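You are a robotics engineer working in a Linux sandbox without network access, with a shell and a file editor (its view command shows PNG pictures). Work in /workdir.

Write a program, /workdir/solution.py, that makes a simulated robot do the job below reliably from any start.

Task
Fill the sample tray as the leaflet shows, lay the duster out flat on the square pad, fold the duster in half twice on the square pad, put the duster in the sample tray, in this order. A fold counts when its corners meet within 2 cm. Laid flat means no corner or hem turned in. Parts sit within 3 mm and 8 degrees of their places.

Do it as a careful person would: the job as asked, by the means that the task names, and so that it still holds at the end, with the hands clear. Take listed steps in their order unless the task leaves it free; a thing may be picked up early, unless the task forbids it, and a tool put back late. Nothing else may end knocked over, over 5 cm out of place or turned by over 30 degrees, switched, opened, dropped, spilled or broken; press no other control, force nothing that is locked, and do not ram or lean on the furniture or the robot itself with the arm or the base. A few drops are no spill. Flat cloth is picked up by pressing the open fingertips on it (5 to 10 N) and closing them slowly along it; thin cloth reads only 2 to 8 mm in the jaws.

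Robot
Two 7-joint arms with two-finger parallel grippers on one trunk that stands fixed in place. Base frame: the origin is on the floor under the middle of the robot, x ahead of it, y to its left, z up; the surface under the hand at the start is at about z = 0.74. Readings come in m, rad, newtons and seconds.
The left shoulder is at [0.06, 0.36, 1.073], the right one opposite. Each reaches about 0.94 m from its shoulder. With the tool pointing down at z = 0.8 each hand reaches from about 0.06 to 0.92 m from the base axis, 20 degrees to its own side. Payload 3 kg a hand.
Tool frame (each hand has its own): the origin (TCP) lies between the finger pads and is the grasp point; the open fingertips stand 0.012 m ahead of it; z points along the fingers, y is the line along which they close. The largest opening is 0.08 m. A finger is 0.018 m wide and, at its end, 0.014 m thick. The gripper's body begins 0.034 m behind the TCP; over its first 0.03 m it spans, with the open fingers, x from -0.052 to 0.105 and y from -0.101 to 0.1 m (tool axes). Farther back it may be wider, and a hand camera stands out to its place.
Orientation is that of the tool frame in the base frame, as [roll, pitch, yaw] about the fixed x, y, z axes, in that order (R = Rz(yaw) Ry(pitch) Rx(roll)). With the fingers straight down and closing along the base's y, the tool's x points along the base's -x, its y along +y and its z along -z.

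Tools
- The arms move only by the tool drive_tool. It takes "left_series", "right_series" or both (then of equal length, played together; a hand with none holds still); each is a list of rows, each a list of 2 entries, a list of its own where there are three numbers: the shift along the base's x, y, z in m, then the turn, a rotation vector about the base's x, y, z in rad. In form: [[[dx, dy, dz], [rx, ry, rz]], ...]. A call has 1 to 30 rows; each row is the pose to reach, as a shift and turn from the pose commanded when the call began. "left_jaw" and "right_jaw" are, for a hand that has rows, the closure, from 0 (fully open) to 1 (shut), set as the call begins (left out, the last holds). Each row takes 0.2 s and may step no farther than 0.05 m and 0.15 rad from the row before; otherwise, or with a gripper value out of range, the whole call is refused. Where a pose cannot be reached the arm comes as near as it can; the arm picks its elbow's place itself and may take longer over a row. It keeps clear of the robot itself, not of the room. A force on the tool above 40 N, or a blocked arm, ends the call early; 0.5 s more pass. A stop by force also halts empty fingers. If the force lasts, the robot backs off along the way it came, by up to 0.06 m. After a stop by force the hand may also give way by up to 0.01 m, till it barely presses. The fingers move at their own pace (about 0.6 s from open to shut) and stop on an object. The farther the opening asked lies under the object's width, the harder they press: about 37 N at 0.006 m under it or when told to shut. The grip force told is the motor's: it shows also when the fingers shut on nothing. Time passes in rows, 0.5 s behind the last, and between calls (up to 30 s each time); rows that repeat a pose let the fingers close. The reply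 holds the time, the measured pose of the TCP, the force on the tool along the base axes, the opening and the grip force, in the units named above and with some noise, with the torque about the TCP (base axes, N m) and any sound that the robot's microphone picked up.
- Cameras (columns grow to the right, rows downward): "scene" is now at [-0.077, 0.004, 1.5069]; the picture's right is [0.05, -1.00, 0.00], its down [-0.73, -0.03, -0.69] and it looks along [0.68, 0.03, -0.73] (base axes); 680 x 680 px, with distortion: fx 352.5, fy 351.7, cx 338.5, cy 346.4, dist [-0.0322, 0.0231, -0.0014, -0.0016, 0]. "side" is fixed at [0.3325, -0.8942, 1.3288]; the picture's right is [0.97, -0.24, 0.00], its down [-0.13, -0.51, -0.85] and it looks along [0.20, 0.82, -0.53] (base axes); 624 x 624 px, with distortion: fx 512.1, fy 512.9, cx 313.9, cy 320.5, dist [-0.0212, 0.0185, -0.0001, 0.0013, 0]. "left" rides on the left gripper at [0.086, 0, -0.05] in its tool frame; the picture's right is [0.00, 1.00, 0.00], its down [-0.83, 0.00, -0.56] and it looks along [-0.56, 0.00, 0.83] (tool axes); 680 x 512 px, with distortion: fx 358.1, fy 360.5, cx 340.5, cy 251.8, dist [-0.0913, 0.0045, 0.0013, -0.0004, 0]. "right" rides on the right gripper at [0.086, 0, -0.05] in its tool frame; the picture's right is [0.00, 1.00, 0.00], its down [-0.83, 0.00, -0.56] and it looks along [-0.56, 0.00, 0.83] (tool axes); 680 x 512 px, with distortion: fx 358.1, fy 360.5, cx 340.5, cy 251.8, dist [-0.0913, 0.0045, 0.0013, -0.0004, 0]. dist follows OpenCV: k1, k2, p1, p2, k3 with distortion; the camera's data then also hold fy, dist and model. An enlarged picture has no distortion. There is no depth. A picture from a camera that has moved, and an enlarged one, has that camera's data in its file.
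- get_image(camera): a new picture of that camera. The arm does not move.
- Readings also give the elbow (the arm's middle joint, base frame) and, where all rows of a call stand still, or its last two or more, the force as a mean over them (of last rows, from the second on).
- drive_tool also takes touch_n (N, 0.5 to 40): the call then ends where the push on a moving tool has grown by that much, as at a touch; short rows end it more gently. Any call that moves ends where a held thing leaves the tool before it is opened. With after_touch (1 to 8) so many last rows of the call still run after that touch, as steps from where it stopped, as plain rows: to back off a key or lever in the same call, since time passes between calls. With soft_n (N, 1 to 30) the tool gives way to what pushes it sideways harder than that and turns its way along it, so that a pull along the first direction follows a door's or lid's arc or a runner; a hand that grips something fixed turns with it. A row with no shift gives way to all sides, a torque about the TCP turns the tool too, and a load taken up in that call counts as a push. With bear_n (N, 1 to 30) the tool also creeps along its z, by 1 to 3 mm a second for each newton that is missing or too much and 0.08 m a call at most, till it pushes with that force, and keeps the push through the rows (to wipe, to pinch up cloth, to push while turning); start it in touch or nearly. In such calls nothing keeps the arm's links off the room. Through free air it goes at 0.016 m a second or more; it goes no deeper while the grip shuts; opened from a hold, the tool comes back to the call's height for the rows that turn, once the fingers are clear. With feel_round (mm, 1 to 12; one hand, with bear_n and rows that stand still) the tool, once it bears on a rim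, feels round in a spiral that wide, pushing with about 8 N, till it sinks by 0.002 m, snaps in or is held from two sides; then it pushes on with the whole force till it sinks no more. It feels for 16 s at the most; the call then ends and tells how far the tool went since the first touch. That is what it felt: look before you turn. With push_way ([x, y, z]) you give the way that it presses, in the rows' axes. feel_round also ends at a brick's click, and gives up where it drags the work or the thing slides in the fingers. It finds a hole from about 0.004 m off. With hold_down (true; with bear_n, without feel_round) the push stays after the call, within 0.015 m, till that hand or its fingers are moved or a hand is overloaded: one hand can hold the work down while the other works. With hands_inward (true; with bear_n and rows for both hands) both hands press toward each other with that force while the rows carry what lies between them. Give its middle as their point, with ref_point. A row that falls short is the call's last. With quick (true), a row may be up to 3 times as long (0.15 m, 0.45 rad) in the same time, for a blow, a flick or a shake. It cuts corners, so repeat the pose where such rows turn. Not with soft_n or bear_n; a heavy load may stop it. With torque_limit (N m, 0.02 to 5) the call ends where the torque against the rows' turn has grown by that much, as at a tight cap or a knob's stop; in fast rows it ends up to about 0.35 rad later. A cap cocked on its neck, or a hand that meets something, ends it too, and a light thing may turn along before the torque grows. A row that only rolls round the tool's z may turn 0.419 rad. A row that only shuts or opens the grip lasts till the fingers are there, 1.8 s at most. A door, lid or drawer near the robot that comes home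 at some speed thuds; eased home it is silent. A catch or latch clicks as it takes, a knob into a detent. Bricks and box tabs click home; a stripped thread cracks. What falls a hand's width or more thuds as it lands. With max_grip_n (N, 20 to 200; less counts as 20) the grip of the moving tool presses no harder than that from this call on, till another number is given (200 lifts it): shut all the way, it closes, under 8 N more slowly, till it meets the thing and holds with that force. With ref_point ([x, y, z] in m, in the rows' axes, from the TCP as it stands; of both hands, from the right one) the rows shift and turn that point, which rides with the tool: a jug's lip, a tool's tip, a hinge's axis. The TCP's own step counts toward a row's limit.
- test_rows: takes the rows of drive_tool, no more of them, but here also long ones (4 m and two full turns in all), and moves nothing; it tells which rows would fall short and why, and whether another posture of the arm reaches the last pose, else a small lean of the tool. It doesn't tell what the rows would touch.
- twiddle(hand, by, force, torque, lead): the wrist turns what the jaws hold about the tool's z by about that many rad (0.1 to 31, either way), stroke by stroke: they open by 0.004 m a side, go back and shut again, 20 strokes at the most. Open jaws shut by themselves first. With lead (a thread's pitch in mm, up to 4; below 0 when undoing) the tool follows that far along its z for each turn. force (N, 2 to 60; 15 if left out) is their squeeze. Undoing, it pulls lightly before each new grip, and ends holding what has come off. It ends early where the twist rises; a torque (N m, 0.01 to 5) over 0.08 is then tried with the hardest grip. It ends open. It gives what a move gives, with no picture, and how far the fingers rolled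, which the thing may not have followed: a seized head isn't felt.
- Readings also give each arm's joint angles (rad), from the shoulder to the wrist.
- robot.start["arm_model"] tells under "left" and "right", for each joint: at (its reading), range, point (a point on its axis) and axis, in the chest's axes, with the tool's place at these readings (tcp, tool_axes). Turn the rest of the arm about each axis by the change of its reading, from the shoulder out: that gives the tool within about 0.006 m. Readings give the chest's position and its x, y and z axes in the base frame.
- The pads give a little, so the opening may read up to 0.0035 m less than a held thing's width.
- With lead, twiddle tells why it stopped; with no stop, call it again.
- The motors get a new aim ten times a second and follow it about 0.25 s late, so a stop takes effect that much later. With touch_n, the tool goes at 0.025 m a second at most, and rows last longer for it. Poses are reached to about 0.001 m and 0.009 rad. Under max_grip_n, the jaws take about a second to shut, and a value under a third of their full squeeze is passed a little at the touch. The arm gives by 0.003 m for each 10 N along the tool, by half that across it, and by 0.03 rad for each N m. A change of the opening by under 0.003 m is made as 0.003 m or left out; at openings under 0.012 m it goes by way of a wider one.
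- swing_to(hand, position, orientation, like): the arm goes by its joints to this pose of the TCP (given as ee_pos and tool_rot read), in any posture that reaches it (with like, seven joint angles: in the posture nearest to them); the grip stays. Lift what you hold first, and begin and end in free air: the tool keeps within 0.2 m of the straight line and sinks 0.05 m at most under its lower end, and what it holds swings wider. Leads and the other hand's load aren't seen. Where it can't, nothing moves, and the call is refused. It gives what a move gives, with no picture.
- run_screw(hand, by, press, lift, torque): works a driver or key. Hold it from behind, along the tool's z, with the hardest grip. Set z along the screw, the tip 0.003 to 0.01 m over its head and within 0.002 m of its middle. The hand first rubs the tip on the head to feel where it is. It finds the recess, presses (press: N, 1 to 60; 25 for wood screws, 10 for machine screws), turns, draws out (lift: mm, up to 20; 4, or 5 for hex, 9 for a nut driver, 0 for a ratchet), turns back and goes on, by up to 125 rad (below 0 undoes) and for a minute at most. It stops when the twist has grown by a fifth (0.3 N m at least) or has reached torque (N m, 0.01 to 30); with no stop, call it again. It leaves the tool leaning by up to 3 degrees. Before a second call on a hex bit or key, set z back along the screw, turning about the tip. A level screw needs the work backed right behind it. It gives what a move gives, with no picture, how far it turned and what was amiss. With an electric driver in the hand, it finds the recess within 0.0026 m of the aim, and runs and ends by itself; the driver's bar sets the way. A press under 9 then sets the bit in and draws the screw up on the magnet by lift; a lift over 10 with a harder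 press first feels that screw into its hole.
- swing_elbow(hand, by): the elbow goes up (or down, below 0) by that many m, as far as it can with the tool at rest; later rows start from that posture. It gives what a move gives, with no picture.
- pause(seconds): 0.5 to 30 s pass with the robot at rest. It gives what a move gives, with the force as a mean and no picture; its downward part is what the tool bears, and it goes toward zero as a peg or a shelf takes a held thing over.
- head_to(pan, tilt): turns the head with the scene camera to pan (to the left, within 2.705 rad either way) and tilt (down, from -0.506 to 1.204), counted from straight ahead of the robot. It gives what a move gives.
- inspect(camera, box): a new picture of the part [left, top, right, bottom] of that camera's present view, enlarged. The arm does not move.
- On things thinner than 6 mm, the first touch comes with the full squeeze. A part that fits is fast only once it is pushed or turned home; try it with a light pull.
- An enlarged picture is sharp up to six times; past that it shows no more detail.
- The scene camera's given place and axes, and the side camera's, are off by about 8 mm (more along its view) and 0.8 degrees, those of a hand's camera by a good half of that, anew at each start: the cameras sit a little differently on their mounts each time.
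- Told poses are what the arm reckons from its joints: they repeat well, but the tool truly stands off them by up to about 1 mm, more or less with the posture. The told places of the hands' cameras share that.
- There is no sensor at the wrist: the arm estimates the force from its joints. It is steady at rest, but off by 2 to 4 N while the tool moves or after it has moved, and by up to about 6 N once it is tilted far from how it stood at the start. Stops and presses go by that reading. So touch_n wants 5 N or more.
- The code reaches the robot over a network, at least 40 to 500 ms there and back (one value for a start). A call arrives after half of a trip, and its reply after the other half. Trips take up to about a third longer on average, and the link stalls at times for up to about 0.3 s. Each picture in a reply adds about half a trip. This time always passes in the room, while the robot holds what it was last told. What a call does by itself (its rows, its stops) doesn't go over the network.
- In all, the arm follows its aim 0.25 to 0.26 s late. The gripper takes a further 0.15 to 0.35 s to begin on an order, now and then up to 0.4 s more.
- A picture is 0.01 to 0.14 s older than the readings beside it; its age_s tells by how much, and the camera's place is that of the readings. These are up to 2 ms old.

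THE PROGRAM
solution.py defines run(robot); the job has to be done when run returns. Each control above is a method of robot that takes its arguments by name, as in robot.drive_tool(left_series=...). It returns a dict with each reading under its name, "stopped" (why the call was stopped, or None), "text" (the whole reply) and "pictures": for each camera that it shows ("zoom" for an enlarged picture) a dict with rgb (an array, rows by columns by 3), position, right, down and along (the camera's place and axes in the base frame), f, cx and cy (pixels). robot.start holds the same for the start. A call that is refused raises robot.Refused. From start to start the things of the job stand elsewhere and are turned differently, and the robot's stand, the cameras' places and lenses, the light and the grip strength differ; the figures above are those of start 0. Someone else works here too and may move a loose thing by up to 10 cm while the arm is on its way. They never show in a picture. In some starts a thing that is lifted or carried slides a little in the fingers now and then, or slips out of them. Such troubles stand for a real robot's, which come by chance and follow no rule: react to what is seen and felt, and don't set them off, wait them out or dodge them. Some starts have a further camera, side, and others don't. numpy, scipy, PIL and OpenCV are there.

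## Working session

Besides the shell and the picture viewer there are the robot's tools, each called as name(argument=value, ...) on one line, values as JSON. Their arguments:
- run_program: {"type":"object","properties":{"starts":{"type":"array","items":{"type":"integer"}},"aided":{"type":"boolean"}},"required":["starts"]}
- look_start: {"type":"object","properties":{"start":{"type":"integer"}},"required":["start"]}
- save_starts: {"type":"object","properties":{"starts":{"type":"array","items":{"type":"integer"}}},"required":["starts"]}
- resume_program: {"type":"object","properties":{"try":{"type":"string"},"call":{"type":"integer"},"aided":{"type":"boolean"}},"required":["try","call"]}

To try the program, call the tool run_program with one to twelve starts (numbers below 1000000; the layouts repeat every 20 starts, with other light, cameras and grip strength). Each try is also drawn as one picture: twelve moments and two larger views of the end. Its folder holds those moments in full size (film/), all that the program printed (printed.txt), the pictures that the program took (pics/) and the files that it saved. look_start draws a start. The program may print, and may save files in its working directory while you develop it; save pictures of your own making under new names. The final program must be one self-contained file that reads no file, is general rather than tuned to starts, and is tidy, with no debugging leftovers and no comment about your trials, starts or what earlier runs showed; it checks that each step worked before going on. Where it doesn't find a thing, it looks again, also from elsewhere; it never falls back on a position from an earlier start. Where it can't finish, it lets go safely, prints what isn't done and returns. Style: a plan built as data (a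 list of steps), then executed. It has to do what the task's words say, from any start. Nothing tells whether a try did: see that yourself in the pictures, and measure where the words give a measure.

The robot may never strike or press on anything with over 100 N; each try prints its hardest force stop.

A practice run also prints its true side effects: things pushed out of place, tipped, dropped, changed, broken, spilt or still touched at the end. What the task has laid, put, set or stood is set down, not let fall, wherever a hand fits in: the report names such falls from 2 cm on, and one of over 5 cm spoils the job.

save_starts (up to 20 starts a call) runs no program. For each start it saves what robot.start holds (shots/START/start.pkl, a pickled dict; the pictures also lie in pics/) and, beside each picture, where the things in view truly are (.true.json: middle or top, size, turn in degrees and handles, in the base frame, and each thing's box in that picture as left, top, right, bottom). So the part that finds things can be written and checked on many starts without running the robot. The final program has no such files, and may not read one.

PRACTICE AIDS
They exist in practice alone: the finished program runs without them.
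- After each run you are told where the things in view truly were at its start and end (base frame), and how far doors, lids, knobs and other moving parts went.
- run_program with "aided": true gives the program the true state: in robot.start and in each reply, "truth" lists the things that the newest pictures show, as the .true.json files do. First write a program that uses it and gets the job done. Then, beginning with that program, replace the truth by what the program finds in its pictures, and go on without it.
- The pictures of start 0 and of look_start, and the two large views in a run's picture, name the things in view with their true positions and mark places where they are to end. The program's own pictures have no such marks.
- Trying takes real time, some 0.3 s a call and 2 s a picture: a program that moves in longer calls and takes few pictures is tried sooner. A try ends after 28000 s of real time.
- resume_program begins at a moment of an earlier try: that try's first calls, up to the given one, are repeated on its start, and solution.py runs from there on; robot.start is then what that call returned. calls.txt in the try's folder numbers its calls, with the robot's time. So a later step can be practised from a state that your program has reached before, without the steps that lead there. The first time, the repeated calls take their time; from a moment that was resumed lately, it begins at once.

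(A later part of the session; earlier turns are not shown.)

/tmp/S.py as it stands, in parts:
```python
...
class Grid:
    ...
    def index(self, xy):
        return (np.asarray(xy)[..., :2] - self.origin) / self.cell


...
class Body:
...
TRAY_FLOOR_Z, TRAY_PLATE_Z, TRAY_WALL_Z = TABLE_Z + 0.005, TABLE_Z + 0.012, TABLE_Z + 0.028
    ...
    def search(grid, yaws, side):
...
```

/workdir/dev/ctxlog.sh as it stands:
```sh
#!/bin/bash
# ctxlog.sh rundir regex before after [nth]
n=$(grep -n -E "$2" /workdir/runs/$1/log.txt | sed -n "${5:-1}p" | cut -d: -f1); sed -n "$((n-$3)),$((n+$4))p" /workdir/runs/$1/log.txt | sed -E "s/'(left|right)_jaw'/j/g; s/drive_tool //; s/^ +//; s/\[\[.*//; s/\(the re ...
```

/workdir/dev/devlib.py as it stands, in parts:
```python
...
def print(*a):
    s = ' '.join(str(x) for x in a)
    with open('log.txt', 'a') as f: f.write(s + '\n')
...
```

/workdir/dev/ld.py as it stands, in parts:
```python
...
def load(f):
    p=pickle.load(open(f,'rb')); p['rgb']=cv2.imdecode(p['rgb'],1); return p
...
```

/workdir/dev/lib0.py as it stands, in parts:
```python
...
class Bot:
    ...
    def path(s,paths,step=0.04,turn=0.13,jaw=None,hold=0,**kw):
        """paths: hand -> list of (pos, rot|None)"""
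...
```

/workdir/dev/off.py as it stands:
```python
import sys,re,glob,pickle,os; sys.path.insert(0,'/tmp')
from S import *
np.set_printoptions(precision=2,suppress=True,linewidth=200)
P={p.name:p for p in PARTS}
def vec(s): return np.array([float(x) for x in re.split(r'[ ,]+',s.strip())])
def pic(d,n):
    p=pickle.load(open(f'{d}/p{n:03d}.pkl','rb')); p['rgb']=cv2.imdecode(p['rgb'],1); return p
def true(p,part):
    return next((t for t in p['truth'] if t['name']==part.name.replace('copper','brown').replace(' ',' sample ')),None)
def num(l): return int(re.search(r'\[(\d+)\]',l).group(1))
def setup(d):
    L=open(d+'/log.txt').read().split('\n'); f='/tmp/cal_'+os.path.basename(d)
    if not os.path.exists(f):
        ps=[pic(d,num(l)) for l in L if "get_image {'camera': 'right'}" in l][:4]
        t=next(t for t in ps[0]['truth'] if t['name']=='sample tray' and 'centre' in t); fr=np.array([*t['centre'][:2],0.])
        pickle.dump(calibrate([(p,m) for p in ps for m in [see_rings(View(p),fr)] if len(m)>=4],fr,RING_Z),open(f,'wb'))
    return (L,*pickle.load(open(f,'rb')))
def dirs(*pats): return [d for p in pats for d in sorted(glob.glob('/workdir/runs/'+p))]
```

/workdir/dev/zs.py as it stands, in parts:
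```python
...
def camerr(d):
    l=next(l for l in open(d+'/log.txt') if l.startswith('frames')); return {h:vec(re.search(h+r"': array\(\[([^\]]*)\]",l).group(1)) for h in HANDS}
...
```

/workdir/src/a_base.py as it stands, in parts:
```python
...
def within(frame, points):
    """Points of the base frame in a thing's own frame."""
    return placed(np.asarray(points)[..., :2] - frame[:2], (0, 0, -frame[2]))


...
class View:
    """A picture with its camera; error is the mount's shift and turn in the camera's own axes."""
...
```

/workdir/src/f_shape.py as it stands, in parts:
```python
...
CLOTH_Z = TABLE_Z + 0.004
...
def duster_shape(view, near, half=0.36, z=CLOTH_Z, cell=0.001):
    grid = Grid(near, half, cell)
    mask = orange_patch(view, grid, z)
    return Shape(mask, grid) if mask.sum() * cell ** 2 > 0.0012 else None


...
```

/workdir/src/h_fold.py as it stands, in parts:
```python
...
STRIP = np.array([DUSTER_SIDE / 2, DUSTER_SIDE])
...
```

View /workdir/view/a.png

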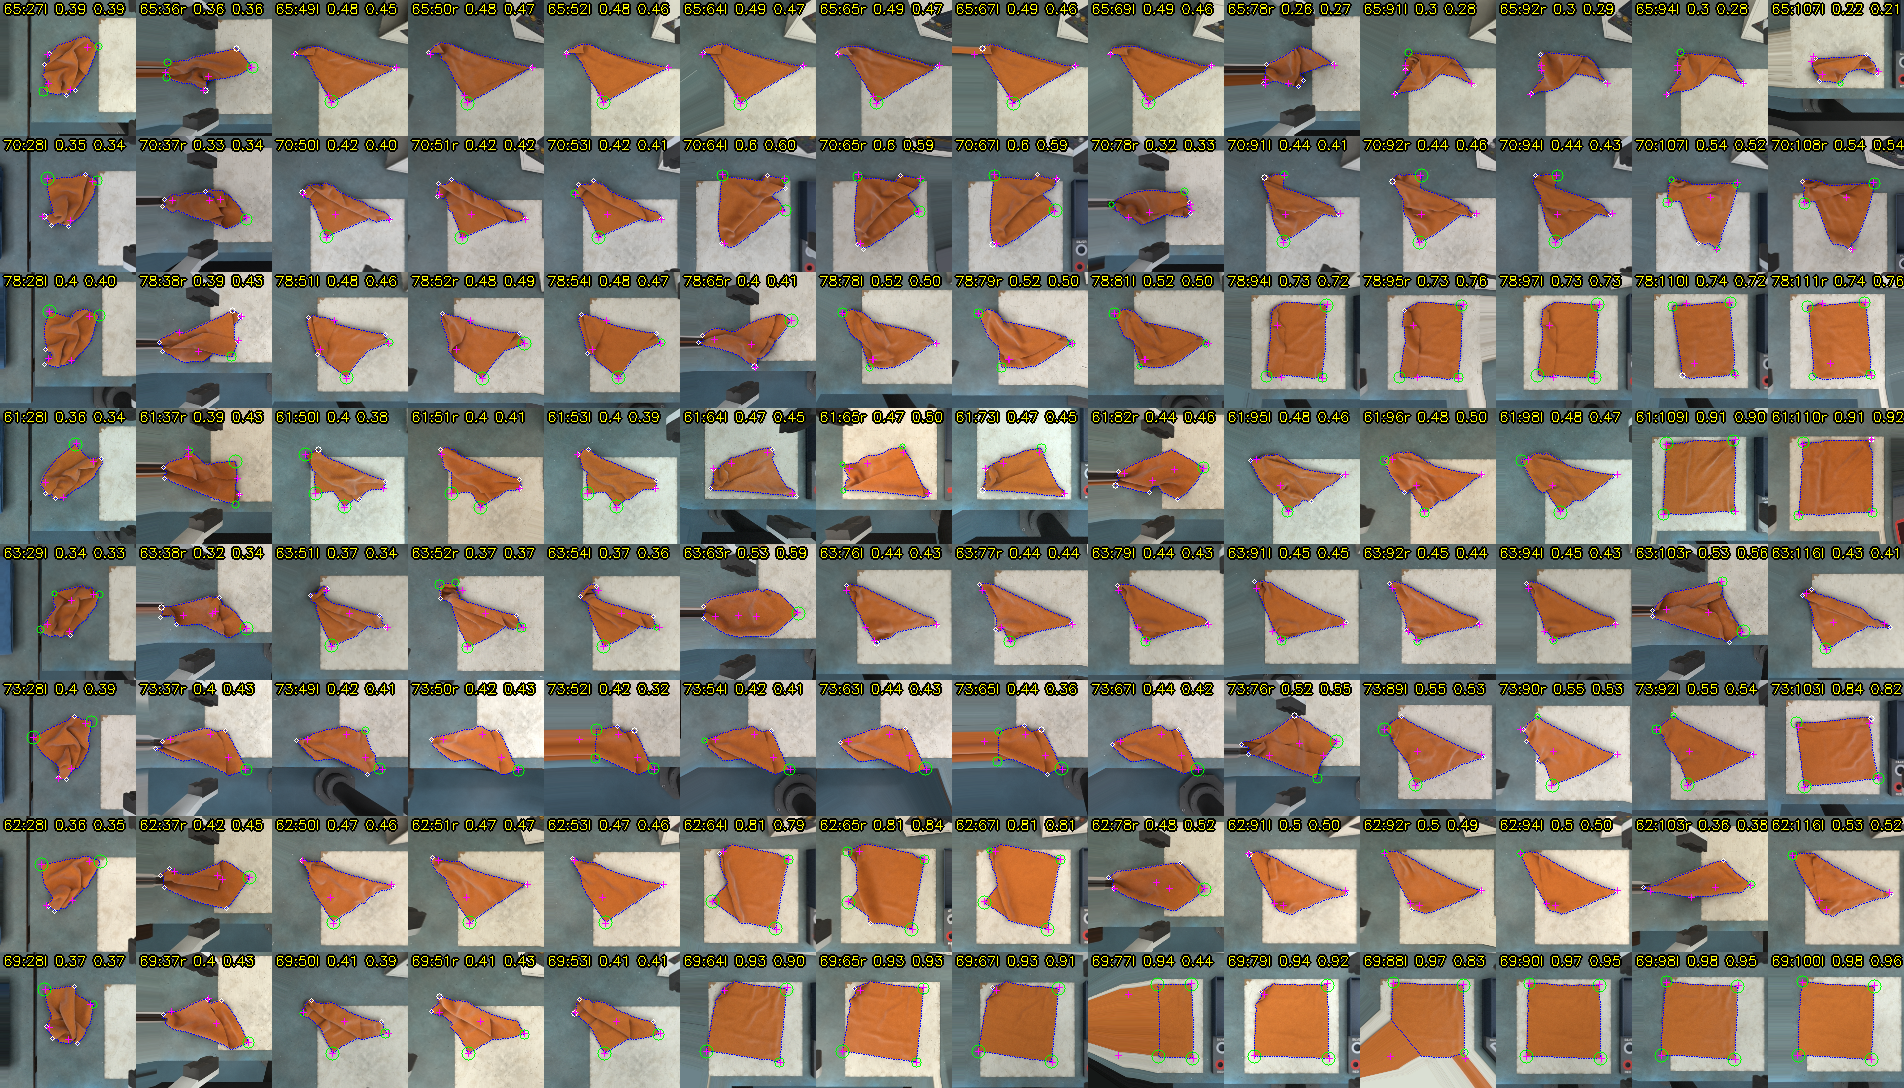

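```bash
cd /workdir; cat dev/f1.py; W=210 dev/ctxlog.sh 061_start60 "STEP fold the duster in half again" 6 42
```

```text
# fold 1 details: per hand, mm. grip: TCP minus carried corner at press; est: seen minus true resting corner; then carried minus resting
from off import *
def corners(l): return np.array(eval(l[l.index('[['):]))*1000
def tcp(l,h): return vec(re.search(h+r'x\d+ \[([^\]]*)\]',l).group(1))*1000
f=lambda v:'('+','.join('%d'%round(x) for x in v)+')'
for d in dirs(*sys.argv[1:]):
    L=open(d+'/log.txt').read().split('\n')
    for i,l in enumerate(L):
        if not (re.match(r'STEP fold the duster in half \d',l) or l=='STEP fold_once'): continue
        j=next((k for k in range(i+1,len(L)) if L[k].startswith('STEP')),len(L)); S=L[i:j]
        if not any('TRUE swept' in s for s in S): continue
        c0=corners(next(s for s in L[i::-1] if 'TRUE' in s)); T={t:corners(next(s for s in S if 'TRUE '+t in s)) for t in ('pinched','ahead','opened','swept')}
        end=corners([s for s in S if 'TRUE  ' in s][0]); pr=next(s for s in S if 'bear_n' in s); rel=next(s for s in S if "_jaw': 0.625" in s); up=next(S[k-1] for k,s in enumerate(S) if 'TRUE pinched' in s)
        for h,H in (('R','right'),('L','left')):
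            p=tcp(pr,h); a=np.argmin(np.linalg.norm(c0[:,:2]-p[:2],axis=1)); b=min((k for k in range(4) if k!=a),key=lambda k:abs(c0[k,1]-c0[a,1]))
            seen=vec(re.findall(r'\[([^\]]*)\]',next(s for s in S if 'AHEAD '+H in s))[-1])*1000; r=tcp(rel,h); sg=np.array([1,1 if h=='R' else -1,1]); Z=[0,0,740]
            print(d[-2:],h,'z0 %d/%d'%(c0[a,2]-740,c0[b,2]-740),'grip',f((p-c0[a])[:2]*sg[:2]),'o',re.search(h+r'x.*?o=0.00(\d\d?)',up).group(1),'est',f((seen-T['ahead'][b,:2])*sg[:2]),'hand',f((r-T['opened'][b])[:2]*sg[:2]),
                  'opened',f((T['opened'][a]-T['opened'][b])*sg),'swept',f((T['swept'][a]-T['swept'][b])*sg),'END',f((end[a]-end[b])*sg),'z%d'%(end[a,2]-740),'rest moved',f((end[b]-T['ahead'][b])[:2]*sg[:2]))
ZOOM 141 True [0. 0.] [0.7155 0.3587]
[142] Lx2 [0.7071, 0.3508, 0.9391] F[-0.1, -0.3, 0.9] o=0.0799/0.1
[143] {j: 0.0} Lx9 [0.7081, 0.0944, 0.8793] F[0.4, -0.1, 0.3] o=0.0799/0.1
[144] inspect {'camera': 'left', 'box': [244, 184, 428, 323]}
ZOOM 144 True [0. 0.] [0.7125 0.0936]
[145] Lx2 [0.7078, 0.0937, 0.9403] F[0.8, 0.6, 1.9] o=0.0799/0.2
STEP fold the duster in half again 145
[146] {j: 0.425} Lx4 [0.6527, 0.1102, 0.8071] F[1.4, -0.2, -0.2] o=0.0459/0.0
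[147] Lx4 [0.6529, 0.1092, 0.7617] F[1.3, 0.2, 0.5] o=0.0459/0.0
[148] {'bear_n': 11} Lx7 [0.653, 0.1092, 0.7558] F[-3.9, 1.4, 10.7] o=0.0459/0.1
[149] {'bear_n': 11, j: np.float64(0.51)} Lx2 [0.6531, 0.1091, 0.7557] F[-2.5, -4.1, 9.1] o=0.0392/1.2
[150] {'bear_n': 11, j: np.float64(0.595)} Lx2 [0.6534, 0.1131, 0.7555] F[-0.1, -5.9, 8.8] o=0.0316/1.3
[151] {'bear_n': 11, j: np.float64(0.68)} Lx2 [0.6534, 0.1172, 0.7556] F[-1.1, -2.7, 10.6] o=0.0243/0.0
[152] {'bear_n': 11, j: np.float64(0.765)} Lx2 [0.6541, 0.1218, 0.7556] F[-0.4, -0.2, 10.6] o=0.0181/0.1
[153] {'bear_n': 11, j: np.float64(0.85)} Lx2 [0.6546, 0.1246, 0.7555] F[1.4, -1.5, 11.9] o=0.0135/6.1
[154] {'bear_n': 11, j: 1.0} Lx2 [0.6543, 0.1294, 0.7559] F[1.5, -1.5, 11.4] o=0.0035/10.9
[155] {j: 1.0} Lx3 [0.6532, 0.1311, 0.7617] F[0.9, 0.4, -0.9] o=0.0035/11.5
TRUE pinched open 0.46 top 0.777 z [6, 23, 25, 8] d [258, 10, 258, 2, 258, 258] h257 
[156] Lx7 [0.6575, 0.2533, 0.8374] F[0.6, 0.2, -0.7] o=0.0035/11.2
[157] IMG 'left'}
AHEAD left [-3. -8.] [0.7125 0.3507]
TRUE ahead open 0.28 top 0.852 z [5, 103, 111, 7] d [170, 28, 165, 2, 166, 169] h139 
TIP left [0.7155 0.3587]
[158] Lx8 [0.6609, 0.3263, 0.7947] F[-0.2, -0.5, 0.9] o=0.0032/11.0
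[159] {j: 0.625} Lx2 [0.6609, 0.3259, 0.7949] F[-0.2, -0.6, 1.1] o=0.0302/0.1
TRUE opened open 0.28 top 0.76 z [3, 6, 3, 5] d [18, 5, 22, 2, 22, 18] h22 
[160] Lx11 [0.6625, 0.3796, 0.7664] F[0.3, 0.5, -0.7] o=0.0302/0.1
TRUE swept open 0.28 top 0.76 z [3, 6, 3, 5] d [19, 4, 22, 2, 22, 19] h22 
[161] Lx1 [0.6618, 0.3792, 0.7997] F[0.9, 0.8, -0.3] o=0.0302/0.1
[162] {j: 1.0} Lx2 [0.6875, 0.3074, 0.811] F[0.2, -0.2, -0.3] o=0.0/26.4
[163] Lx5 [0.6867, 0.3364, 0.766] F[0.6, -0.7, 0.8] o=0.0/26.1
[164] {'bear_n': 8} Lx7 [0.6877, 0.3365, 0.7583] F[-1.2, 0.2, 8.5] o=0.0/26.6
[165] Lx2 [0.6865, 0.3369, 0.8162] F[1.5, 0.5, -0.9] o=0.0/26.2
[166] {j: 0.0} Lx5 [0.6869, 0.3371, 1.02] F[1.8, 0.1, -0.6] o=0.0797/0.1
[167] IMG 'left'}
[168] {j: 0.0, j: 0.0} Lx14 [0.5988, 0.1668, 1.1032] F[1.8, 0.3, -0.5] o=0.0797/0.0 Rx14 [0.5191, -0.1958, 0.9497] F[0.6, 0.8, -1.2] o=0.0799/0.1
[169] IMG 'left'}
SHAPE [169] 0.279 size [151 147] sides [139 133 121 146] clean [0.8, 0.8, 0.8, 0.0] n3 [ 0.652  0.307 -0.087]
TRUE  open 0.28 top 0.76 z [3, 6, 4, 5] d [19, 4, 22, 2, 22, 18] h22 
[170] {j: 0.0} Lx11 [0.3804, 0.5995, 1.0298] F[1.4, -0.8, 0.0] o=0.0797/0.0
[171] swing_to {'hand': 'left', 'position': [0.38, 0.6, 1.03], 'orientation': [3.1415, 0.0, 2.4415], 'like': [-0.101, -0.464, -0.532, 2.595, -0.272, 0.969, -1.133]}
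[172] {j: 0.0} Lx15 [0.7228, 0.3532, 0.8771] F[-0.4, 0.7, 0.5] o=0.0797/0.1
[173] inspect {'camera': 'left', 'box': [243, 181, 429, 321]}
ZOOM 173 True [0. 0.] [0.731  0.3622]
[174] {j: 0.0} Lx4 [0.7652, 0.396, 0.8846] F[0.0, 0.3, 0.5] o=0.0797/0.1
[175] inspect {'camera': 'left', 'box': [251, 188, 424, 317]}
ZOOM 175 True [0. 0.] [0.731  0.3622]
[176] Lx2 [0.7648, 0.3971, 0.9396] F[2.7, -0.5, 0.1] o=0.0797/0.0
STEP put the duster in the tray 176
```

```bash
cd /workdir/dev; cat off.py; cat > f2.py <<'E'
# fold 2 details, mm
from off import *
def corners(l): return np.array(eval(l[l.index('[['):]))*1000
def tcp(l,h): return vec(re.search(h+r'x\d+ \[([^\]]*)\]',l).group(1))*1000
f=lambda v:'('+','.join('%d'%round(x) for x in v)+')'
for d in dirs(*sys.argv[1:]):
    L=open(d+'/log.txt').read().split('\n')
    for i,l in enumerate(L):
        if not (l.startswith('STEP fold the duster in half again') or l=='STEP fold_twice'): continue
        j=next((k for k in range(i+1,len(L)) if L[k].startswith('STEP')),len(L)); S=L[i:j]
        if not any('TRUE swept' in s for s in S) or not any('TRUE  ' in s for s in S): continue
        c0=corners(next(s for s in L[i::-1] if 'TRUE' in s)); T={t:corners(next(s for s in S if 'TRUE '+t in s)) for t in ('pinched','ahead','opened','swept')}
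        end=corners([s for s in S if 'TRUE  ' in s][0]); pr=next(s for s in S if 'bear_n' in s); rel=next(s for s in S if "_jaw': 0.625" in s); up=next(S[k-1] for k,s in enumerate(S) if 'TRUE pinched' in s)
        p=tcp(pr,'L'); r=tcp(rel,'L'); o=np.argsort(c0[:,1]); car=sorted(o[:2],key=lambda k:c0[k,2]); res=sorted(o[2:],key=lambda k:c0[k,2])
        Z=[0,0,740]; R0=c0[res].mean(0); R0[2]=740
        print(d[-11:].replace('start',''),'grip',f((p-c0[car[0]])[:2]),f((p-c0[car[1]])[:2]),'z',f(c0[car,2]-740),'o',re.search(r'Lx.*?o=0.00(\d\d?)',up).group(1),'hand',f((r-R0)[:2]),'rest',*[f(c0[k]-R0) for k in res],'->',*[f(end[k]-R0) for k in res],
          'carried',*[f(T['opened'][k]-R0) for k in car],'->',*[f(end[k]-R0) for k in car])
E
cat ../src/*.py > /tmp/S.py; python f2.py '05[789]*' '06*'
```

```text
import sys,re,glob,pickle,os; sys.path.insert(0,'/tmp')
from S import *
np.set_printoptions(precision=2,suppress=True,linewidth=200)
P={p.name:p for p in PARTS}
def vec(s): return np.array([float(x) for x in re.split(r'[ ,]+',s.strip())])
def pic(d,n):
    p=pickle.load(open(f'{d}/p{n:03d}.pkl','rb')); p['rgb']=cv2.imdecode(p['rgb'],1); return p
def true(p,part):
    return next((t for t in p['truth'] if t['name']==part.name.replace('copper','brown').replace(' ',' sample ')),None)
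def num(l): return int(re.search(r'\[(\d+)\]',l).group(1))
def setup(d):
    L=open(d+'/log.txt').read().split('\n'); f='/tmp/cal_'+os.path.basename(d)
    if not os.path.exists(f):
        ps=[pic(d,num(l)) for l in L if "get_image {'camera': 'right'}" in l][:4]
        t=next(t for t in ps[0]['truth'] if t['name']=='sample tray' and 'centre' in t); fr=np.array([*t['centre'][:2],0.])
        pickle.dump(calibrate([(p,m) for p in ps for m in [see_rings(View(p),fr)] if len(m)>=4],fr,RING_Z),open(f,'wb'))
    return (L,*pickle.load(open(f,'rb')))
def dirs(*pats): return [d for p in pats for d in sorted(glob.glob('/workdir/runs/'+p))]
/058_9 grip (-59,19) (-57,15) z (3,12) o 31 hand (-54,-29) rest (-1,-2,11) (1,2,12) -> (2,-3,6) (6,0,6) carried (8,-41,38) (5,-22,50) -> (12,3,17) (6,13,12)
/059_9 grip (-59,18) (-57,14) z (3,12) o 38 hand (-56,-31) rest (-1,-2,11) (1,2,12) -> (2,-4,7) (5,-1,6) carried (-1,-3,30) (-4,9,23) -> (2,0,20) (-2,11,16)
061_60 grip (-58,17) (-59,14) z (13,15) o 35 hand (-52,-32) rest (0,0,5) (0,0,6) -> (1,-4,3) (1,-3,5) carried (17,2,6) (21,2,3) -> (19,1,6) (22,2,4)
061_61 grip (-47,16) (-61,15) z (8,14) o 37 hand (-51,-32) rest (1,4,3) (-1,-4,19) -> (1,2,3) (9,-4,13) carried (-15,-6,25) (6,8,19) -> (-9,8,13) (8,10,15)
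061_62 grip (-60,18) (-56,19) z (7,16) o 35 hand (-49,-32) rest (-4,0,4) (4,0,13) -> (-3,-2,4) (9,-4,6) carried (9,-22,44) (8,-16,48) -> (15,-4,7) (11,8,6)
061_63 grip (-58,15) (-58,16) z (3,21) o 37 hand (-52,-30) rest (0,2,3) (0,-2,17) -> (0,0,3) (6,-4,6) carried (-8,-22,46) (2,7,15) -> (6,-7,25) (12,4,3)
061_67 grip (-54,15) (-56,8) z (10,15) o 31 hand (-49,-29) rest (-1,-6,8) (1,6,10) -> (-1,-8,5) (2,4,5) carried (-3,-18,49) (5,-12,42) -> (6,14,6) (9,10,3)
061_69 grip (-47,18) (-55,17) z (8,12) o 37 hand (-46,-33) rest (-1,1,3) (1,-1,16) -> (0,-4,3) (11,-5,8) carried (-1,-25,54) (11,-17,52) -> (9,-3,12) (13,11,13)
061_71 grip (-58,14) (-58,11) z (12,14) o 4 hand (-51,-34) rest (-2,2,11) (2,-2,12) -> (0,-4,7) (6,-4,6) carried (-8,2,12) (8,10,13) -> (6,4,11) (8,12,11)
061_73 grip (-51,16) (-55,14) z (6,12) o 43 hand (-51,-30) rest (0,-1,13) (0,1,15) -> (4,-3,5) (4,0,6) carried (6,-25,47) (10,-14,46) -> (10,5,13) (14,8,13)
061_76 grip (-57,20) (-59,15) z (3,4) o 32 hand (-46,-34) rest (-8,5,6) (8,-5,11) -> (-8,4,6) (10,-6,3) carried (18,-4,19) (20,-23,17) -> (20,-4,16) (22,-24,11)
```

```bash
cd /workdir/dev; python f1.py '061*'; grep -B2 "STEP fold the duster in half [0-9]" ../runs/061_start{61,69,76}/log.txt | grep -E "SHAPE|TRUE" | cut -c9-250
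```

```text
60 R z0 10/14 grip (12,46) o 27 est (3,4) hand (-20,44) opened (3,4,3) swept (2,3,2) END (1,3,2) z15 rest moved (2,0)
60 L z0 7/13 grip (13,43) o 27 est (1,2) hand (-19,42) opened (0,3,1) swept (1,0,2) END (0,0,1) z6 rest moved (3,-1)
61 R z0 9/10 grip (13,49) o 19 est (1,1) hand (-21,44) opened (-24,10,32) swept (14,1,4) END (14,1,6) z14 rest moved (1,0)
61 L z0 3/3 grip (13,45) o 26 est (-7,-1) hand (-22,46) opened (-28,11,25) swept (2,10,18) END (-2,7,16) z19 rest moved (0,0)
62 R z0 3/10 grip (10,45) o 27 est (3,2) hand (-19,41) opened (-9,0,12) swept (-3,1,10) END (-4,-1,9) z16 rest moved (1,0)
62 L z0 13/14 grip (6,46) o 2 est (2,2) hand (-22,41) opened (-7,2,1) swept (-9,-1,-8) END (-8,-1,-9) z4 rest moved (6,1)
63 R z0 6/6 grip (15,44) o 22 est (-3,0) hand (-22,42) opened (-19,-2,22) swept (7,-1,17) END (-1,-1,18) z21 rest moved (2,-1)
63 L z0 4/3 grip (11,46) o 22 est (-4,1) hand (-20,44) opened (-6,5,15) swept (3,5,11) END (-1,4,14) z17 rest moved (1,1)
67 R z0 3/15 grip (12,46) o 25 est (6,4) hand (-26,46) opened (-28,14,24) swept (4,8,7) END (2,7,5) z15 rest moved (9,0)
67 L z0 9/15 grip (11,44) o 28 est (3,-4) hand (-18,33) opened (2,-6,5) swept (2,-7,4) END (2,-11,2) z10 rest moved (7,2)
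69 R z0 4/11 grip (12,47) o 29 est (0,1) hand (-21,45) opened (0,3,1) swept (9,1,3) END (8,1,4) z12 rest moved (4,1)
69 L z0 3/13 grip (9,45) o 24 est (2,5) hand (-23,42) opened (-18,2,16) swept (-1,2,18) END (2,2,13) z16 rest moved (4,0)
69 R z0 3/4 grip (13,45) o 25 est (-3,0) hand (-25,43) opened (-8,7,17) swept (5,5,11) END (3,5,13) z17 rest moved (3,0)
69 L z0 3/8 grip (13,46) o 27 est (-1,3) hand (-23,43) opened (-12,0,22) swept (16,2,6) END (16,3,5) z9 rest moved (1,0)
71 R z0 6/13 grip (13,45) o 26 est (7,4) hand (-24,40) opened (-3,4,2) swept (-2,3,1) END (-1,3,2) z14 rest moved (3,1)
71 L z0 4/15 grip (11,45) o 23 est (2,3) hand (-22,42) opened (-5,-1,3) swept (-4,-3,-1) END (-3,-3,-1) z11 rest moved (4,0)
73 R z0 6/10 grip (14,48) o 26 est (-2,1) hand (-21,42) opened (2,5,13) swept (4,0,2) END (4,2,6) z12 rest moved (3,1)
73 L z0 3/17 grip (11,46) o 2 est (7,4) hand (-18,37) opened (-1,-3,3) swept (-1,-2,3) END (-1,-2,2) z15 rest moved (5,-2)
76 R z0 13/9 grip (13,44) o 27 est (0,3) hand (-20,42) opened (-2,-3,-1) swept (-2,-5,-1) END (-2,-5,-1) z3 rest moved (1,-2)
76 L z0 5/10 grip (15,43) o 27 est (1,4) hand (-18,43) opened (-23,13,18) swept (18,10,5) END (17,10,5) z11 rest moved (3,0)
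061_start69/log.txt-  SHAPE [194] t=367 0.974 size [265 266] sides [262 266 260 262] clean [0.9, 0.9, 1.0, 0.8] n2 [ 0.518  0.026 -0.008]
061_start69/log.txt-  TRUE  open 0.98 top 0.754 z [4, 11, 13, 3] d [263, 264, 260, 263, 371, 371] h371 [[0.385, -0.106, 0.744], [0.648, -0.11, 0.751], [0.65, 0.154, 0.753], [0.39, 0.157, 0.743]]
061_start69/log.txt-  SHAPE [390] t=732 0.957 size [265 267] sides [262 264 267 258] clean [0.8, 0.5, 0.7, 0.9] n8 [ 0.518  0.027 -0.003]
061_start69/log.txt-  TRUE  open 0.97 top 0.751 z [4, 8, 3, 3] d [262, 267, 258, 263, 377, 366] h377 [[0.652, -0.109, 0.744], [0.653, 0.153, 0.748], [0.386, 0.158, 0.743], [0.389, -0.1, 0.743]]
061_start76/log.txt-  SHAPE [89] t=192 0.968 size [268 267] sides [268 265 265 259] clean [0.9, 0.7, 0.8, 0.9] n6 [0.553 0.075 0.   ]
061_start76/log.txt-  TRUE  open 0.97 top 0.753 z [10, 9, 13, 5] d [263, 266, 256, 263, 366, 376] h375 [[0.68, 0.205, 0.75], [0.685, -0.058, 0.749], [0.419, -0.051, 0.753], [0.417, 0.205, 0.745]]
```

```bash
cd /workdir/dev; cat zs.py; python zs.py 2 6 310 '061*'
```

```text
# zs.py stage(1,2,3) cols px globs: raw corner zooms with true corners
from off import *
def camerr(d):
    l=next(l for l in open(d+'/log.txt') if l.startswith('frames')); return {h:vec(re.search(h+r"': array\(\[([^\]]*)\]",l).group(1)) for h in HANDS}
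def zooms(d,stage):
    st=0
    for l in open(d+'/log.txt'):
        if l.startswith('STEP'): st=2 if 'half again' in l else 1 if 'in half' in l else 3
        if l.startswith('  ZOOM') and st==stage: yield int(l.split()[1])
if __name__=='__main__':
    stage,cols,px=map(int,sys.argv[1:4]); ims=[]
    for d in dirs(*sys.argv[4:]):
        for n in zooms(d,stage):
            p=pic(d,n); v=View(p,camerr(d)[p['cam']]); c=np.array(next(t for t in p['truth'] if t['name']=='duster')['own_corners'])
            im=np.ascontiguousarray(p['rgb'][...,::-1])
            for q in c:
                a=v.project(q); cv2.circle(im,tuple(int(x) for x in a),5,(255,0,0),2); cv2.putText(im,'%d'%round((q[2]-.74)*1000),(int(a[0])+8,int(a[1])),0,.8,(255,0,0),2)
            h,w=im.shape[:2]; im=cv2.resize(im[:,(w-h)//2:(w+h)//2],(px,px),interpolation=cv2.INTER_AREA); cv2.putText(im,d[-2:]+':%d'%n,(3,14),0,.5,(0,0,0),1); ims.append(im)
    ims+=[ims[0]*0]*(-len(ims)%cols); cv2.imwrite('../view/a.png',np.vstack([np.hstack(ims[i:i+cols]) for i in range(0,len(ims),cols)]))
```

View /workdir/view/a.png

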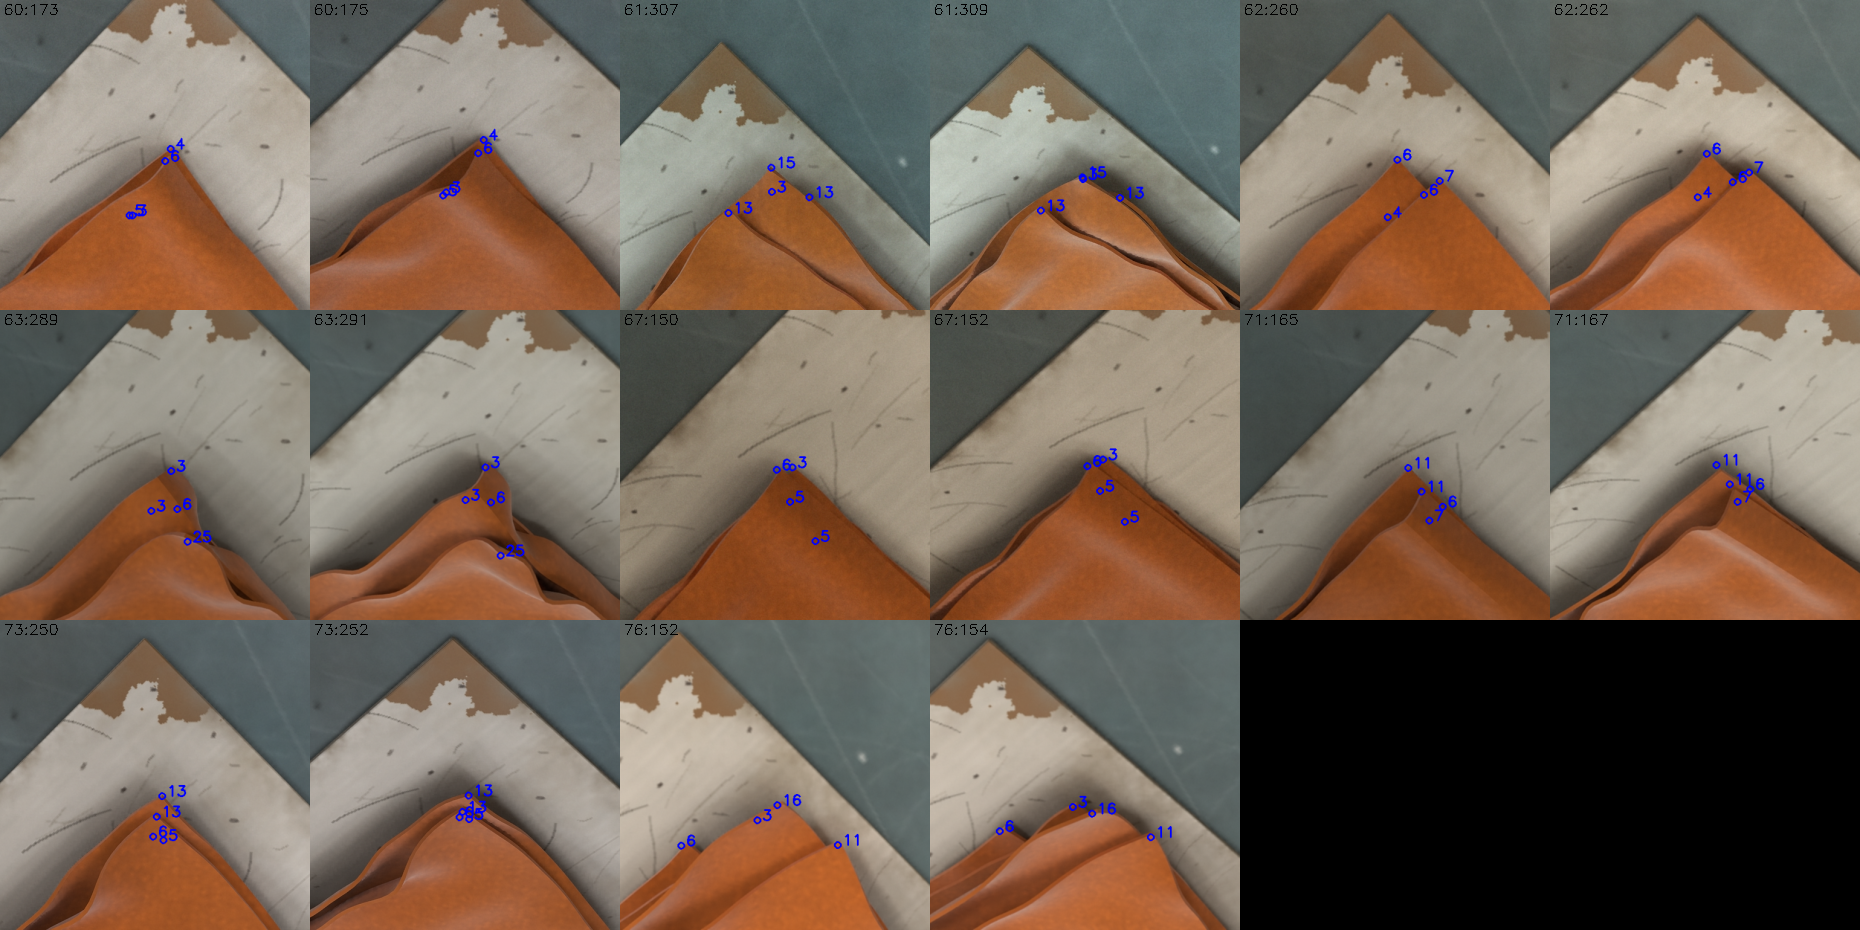

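```bash
cd /workdir/dev; cat > fd.py <<'E'
# collect (before, after) overhead shapes with truth for every fold
from off import *
from zs import camerr
def corners(l): return np.array(eval(l[l.index('[['):]))
def err(d):
    try: return camerr(d)
    except StopIteration:
        s=d.split('start')[1]
        for o in sorted(glob.glob('/workdir/runs/*_start'+s),reverse=True):
            try: return camerr(o)
            except Exception: pass
out=[]
for d in dirs(*sys.argv[1:]):
    if not os.path.exists(d+'/log.txt'): continue
    L=open(d+'/log.txt').read().split('\n'); st=None; last=None; E=None
    for i,l in enumerate(L):
        if l.startswith('STEP'): st=2 if ('half again' in l or 'fold_twice' in l) else 1 if ('in half' in l or 'fold_once' in l) else 3 if ('settle' in l) else 0; first=True
        m=re.match(r'  SHAPE \[(\d+)\]',l)
        if m and 'TRUE' in L[i+1]:
            cur=(int(m[1]),corners(L[i+1]))
            if st in (1,2) and first and last or st==3:
                E=E or err(d)
                def sh(n,c,z):
                    while not os.path.exists(f'{d}/p{n:03d}.pkl'): n-=1
                    p=pic(d,n); v=View(p,E[p['cam']]); s=duster_shape(v,c.mean(0)[:2],0.3,z); s.cam=v.position; s.n=n; return s
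                try: out.append(dict(d=d[-11:].strip('/'),st=st,b=sh(*last,CLOTH_Z) if st<3 else None,cb=last[1],a=sh(*cur,CLOTH_Z if st<3 else TRAY_FLOOR_Z+.012),ca=cur[1]))
                except Exception as e: print(d,e)
            first=False; last=cur
pickle.dump(out,open('/tmp/folds.pkl','wb')); print(Counter(o['st'] for o in out), Counter(o['d'][:3] for o in out if o['st']==1))
E
python fd.py '03[5-9]*' '04*' '05*' '06*'
```

```text
Counter({2: 35, 1: 34, 3: 34}) Counter({'056': 11, '061': 10, '037': 7, '055': 2, '039': 1, '040': 1, '041': 1, '042': 1})
```

```bash
cd /workdir/dev; cat > fe.py <<'E'
from off import *
D=pickle.load(open('/tmp/folds.pkl','rb')); f=lambda v:'('+','.join('%3d'%round(1000*x) for x in v)+')'
def near(c,p): return int(np.argmin(np.linalg.norm(c[:,:2]-p,axis=1)))
R=[]
for o in D:
    if o['st']!=1: continue
    b,a=o['b'],o['a']; s=o['d']
    if abs(2*a.half-STRIP).max()>.04: continue
    for c,r,sg in ((0,1,-1),(3,2,1)):
        ic,ir=near(o['cb'],b.tips[c].place),near(o['cb'],b.tips[r].place)
        W=lambda p:within(b.frame,p)*[1,sg]
        true=W(o['ca'][ic])-W(o['ca'][ir]); rest=W(b.tips[r].place); car=W(b.tips[c].place)
        P=W(a.points); near_side=P[(P[:,1]>car[1]-.05)&(P[:,1]<car[1]-.015)]
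        fold=np.median(near_side[near_side[:,0]<.05][:,0]); end=P[np.linalg.norm(P-rest,axis=1)<.035]
        Pb=W(b.points); endb=Pb[np.linalg.norm(Pb-rest,axis=1)<.035]
        R.append([*true,2*fold-car[0]-rest[0],*(end.max(0)-endb.max(0)),end[:,0].max()-fold,fold,*(W(o['ca'][ir])-W(o['cb'][ir]))])
        s+=f" | true{f(true)} mir{f(R[-1][2:3])} prot{f(R[-1][3:5])} len{f(R[-1][5:6])} restmoved{f(R[-1][7:])}"
    print(s.replace('_start',' '))
R=np.array(R)*1000
for cols in ([2],[6],[2,3],[6,3],[5]):
    A=np.c_[R[:,cols],np.ones(len(R))]; k=np.linalg.lstsq(A,R[:,0],rcond=None)[0]; print(cols,k,(A@k-R[:,0]).std(),R[:,0].std())
E
python fe.py
```

```text
Traceback (most recent call last):
  File "/workdir/dev/fe.py", line 16, in <module>
    R.append([*true,2*fold-car[0]-rest[0],*(end.max(0)-endb.max(0)),end[:,0].max()-fold,fold,*(W(o['ca'][ir])-W(o['cb'][ir]))])
                                            ~~~~~~~^^^
ValueError: zero-size array to reduction operation maximum which has no identity
```

```bash
cd /workdir/dev; sed -i 's/    if abs(2\*a.half-STRIP).max()>.04: continue/    if abs(2*a.half-STRIP).max()>.04 or max(distance(a.tips[i].place,b.tips[i].place) for i in (1,2))>.03: continue/' fe.py; python fe.py
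```

```text
039 10 | true(-13,  2) mir(-33) prot(-15, 11) len(134) restmoved(-18, 10) | true( -5, -9) mir( -3) prot( -5, -9) len(130) restmoved( -3, -9)
040 9 | true( -2, -4) mir(-32) prot(-16,  6) len(133) restmoved(-16,  6) | true( -2, -4) mir(-15) prot(-10, -5) len(129) restmoved( -9, -5)
041 5 | true(-12,  6) mir(-24) prot(-11, 13) len(132) restmoved(-12,  5) | true(-11, -9) mir( -8) prot( -4, -9) len(132) restmoved( -3, -9)
042 7 | true( -5,  2) mir(-32) prot(-16,  4) len(132) restmoved(-16,  2) | true(  2, -5) mir(-23) prot(-15, -3) len(131) restmoved(-13, -1)
055 42 | true(  1, -2) mir(-19) prot( -8,  1) len(133) restmoved(-11,  1) | true( -4,  1) mir(-19) prot(-13, -1) len(128) restmoved(-12,  0)
055 57 | true( 12, -5) mir( -7) prot(  2, -3) len(138) restmoved(-13, -2) | true( 13,  1) mir(-21) prot(-10,  3) len(133) restmoved(-23,  4)
056 41 | true( -2,  4) mir(-26) prot(-14,  4) len(131) restmoved(-14,  0) | true(  4, -9) mir(-15) prot( -8,  0) len(131) restmoved(-10,  0)
056 44 | true( -2, -3) mir(-21) prot(-11,  3) len(135) restmoved(-15,  5) | true(-10,  4) mir(-25) prot(-13,  0) len(131) restmoved(-12, -5)
056 46 | true(  4, -2) mir(-14) prot( -3,  3) len(133) restmoved(-10,  1) | true( 16,  0) mir( -5) prot(  3,  0) len(139) restmoved(-11,  0)
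056 46 | true(  3, -5) mir(-23) prot(-10,  6) len(134) restmoved(-15,  8) | true( -3,  3) mir(-18) prot( -8, -2) len(133) restmoved( -8, -6)
056 47 | true(  9, -6) mir(-15) prot( -6, -5) len(134) restmoved(-15, -3) | true(  9, -3) mir(-21) prot(-12,  6) len(132) restmoved(-16, 10)
056 49 | true(  1, -3) mir(-18) prot( -7, -2) len(134) restmoved( -5, -3) | true( -1,  1) mir(-24) prot(-11,  7) len(133) restmoved(-14,  5)
056 49 | true( 23,-12) mir(  9) prot( 11, -7) len(139) restmoved(-11, -2) | true(  9, -2) mir( -9) prot( -1,  9) len(135) restmoved(-12,  6)
056 50 | true(  9,  0) mir( -8) prot( -2,  2) len(136) restmoved(-11,  2) | true( 20, -7) mir(  0) prot(  3,  0) len(136) restmoved(-15,  1)
056 53 | true(  4,  0) mir(-15) prot( -7, -2) len(132) restmoved(-11,  1) | true( -8,  2) mir(-25) prot(-13,  4) len(133) restmoved(-11,  0)
056 58 | true(  2, -2) mir(-28) prot(-15,  4) len(126) restmoved(-19,  6) | true( -1, -3) mir(-15) prot( -9, -4) len(130) restmoved(-11, -6)
056 60 | true( 19,-12) mir( -1) prot(  9,  3) len(141) restmoved( -2,  6) | true( 11, -4) mir( -4) prot( -2, -4) len(135) restmoved( -7,  1)
061 60 | true(  1, -3) mir(  7) prot(  1,  1) len(132) restmoved(  2,  0) | true(  0,  0) mir(  0) prot(  2,  1) len(134) restmoved(  2,  1)
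061 61 | true( 14, -1) mir( 20) prot( 15,  0) len(137) restmoved( -1,  1) | true( -2, -7) mir( 17) prot(  4,  2) len(127) restmoved( -2,  2)
061 62 | true( -4,  1) mir( -5) prot( -3,  2) len(131) restmoved( -2,  1) | true( -8,  1) mir(  6) prot(  3,  0) len(132) restmoved(  5, -2)
061 63 | true( -1,  1) mir( 16) prot(  1,  3) len(124) restmoved(  1,  0) | true( -1, -4) mir(  5) prot(  1,  0) len(130) restmoved( -2,  0)
061 67 | true(  2, -7) mir( 11) prot(  8,  4) len(132) restmoved(  5,  3) | true(  2, 11) mir(  8) prot(  4,  0) len(129) restmoved(  4, -6)
061 69 | true(  8, -1) mir( 20) prot( 11,  0) len(133) restmoved(  3, -1) | true(  2, -2) mir( 20) prot(  9, -1) len(130) restmoved(  2,  2)
061 69 | true(  3, -5) mir( 27) prot(  9,  2) len(126) restmoved(  3,  0) | true( 16, -3) mir( 21) prot( 17, -1) len(138) restmoved(  0,  0)
061 71 | true( -1, -3) mir(  7) prot(  2,  0) len(129) restmoved(  2, -1) | true( -3,  3) mir(  4) prot(  1,  3) len(130) restmoved(  3,  0)
061 73 | true(  4, -2) mir( 11) prot(  6, -1) len(133) restmoved(  3, -1) | true( -1,  2) mir(  1) prot(  0,  2) len(132) restmoved(  4,  2)
061 76 | true( -2,  5) mir(  3) prot(  1,  3) len(133) restmoved(  0,  0) | true( 17,-10) mir( 17) prot( 15,  0) len(140) restmoved(  1,  0)
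[2] [0.19 3.73] 7.613818002918928 8.20392804779994
[6] [0.37 3.75] 7.657681220360799 8.20392804779994
[2, 3] [-0.65  1.62  2.72] 5.761872432483423 8.20392804779994
[6, 3] [-0.88  1.24  2.88] 6.135495011319158 8.20392804779994
[5] [   1.51 -197.43] 6.4575347098734195 8.20392804779994
```

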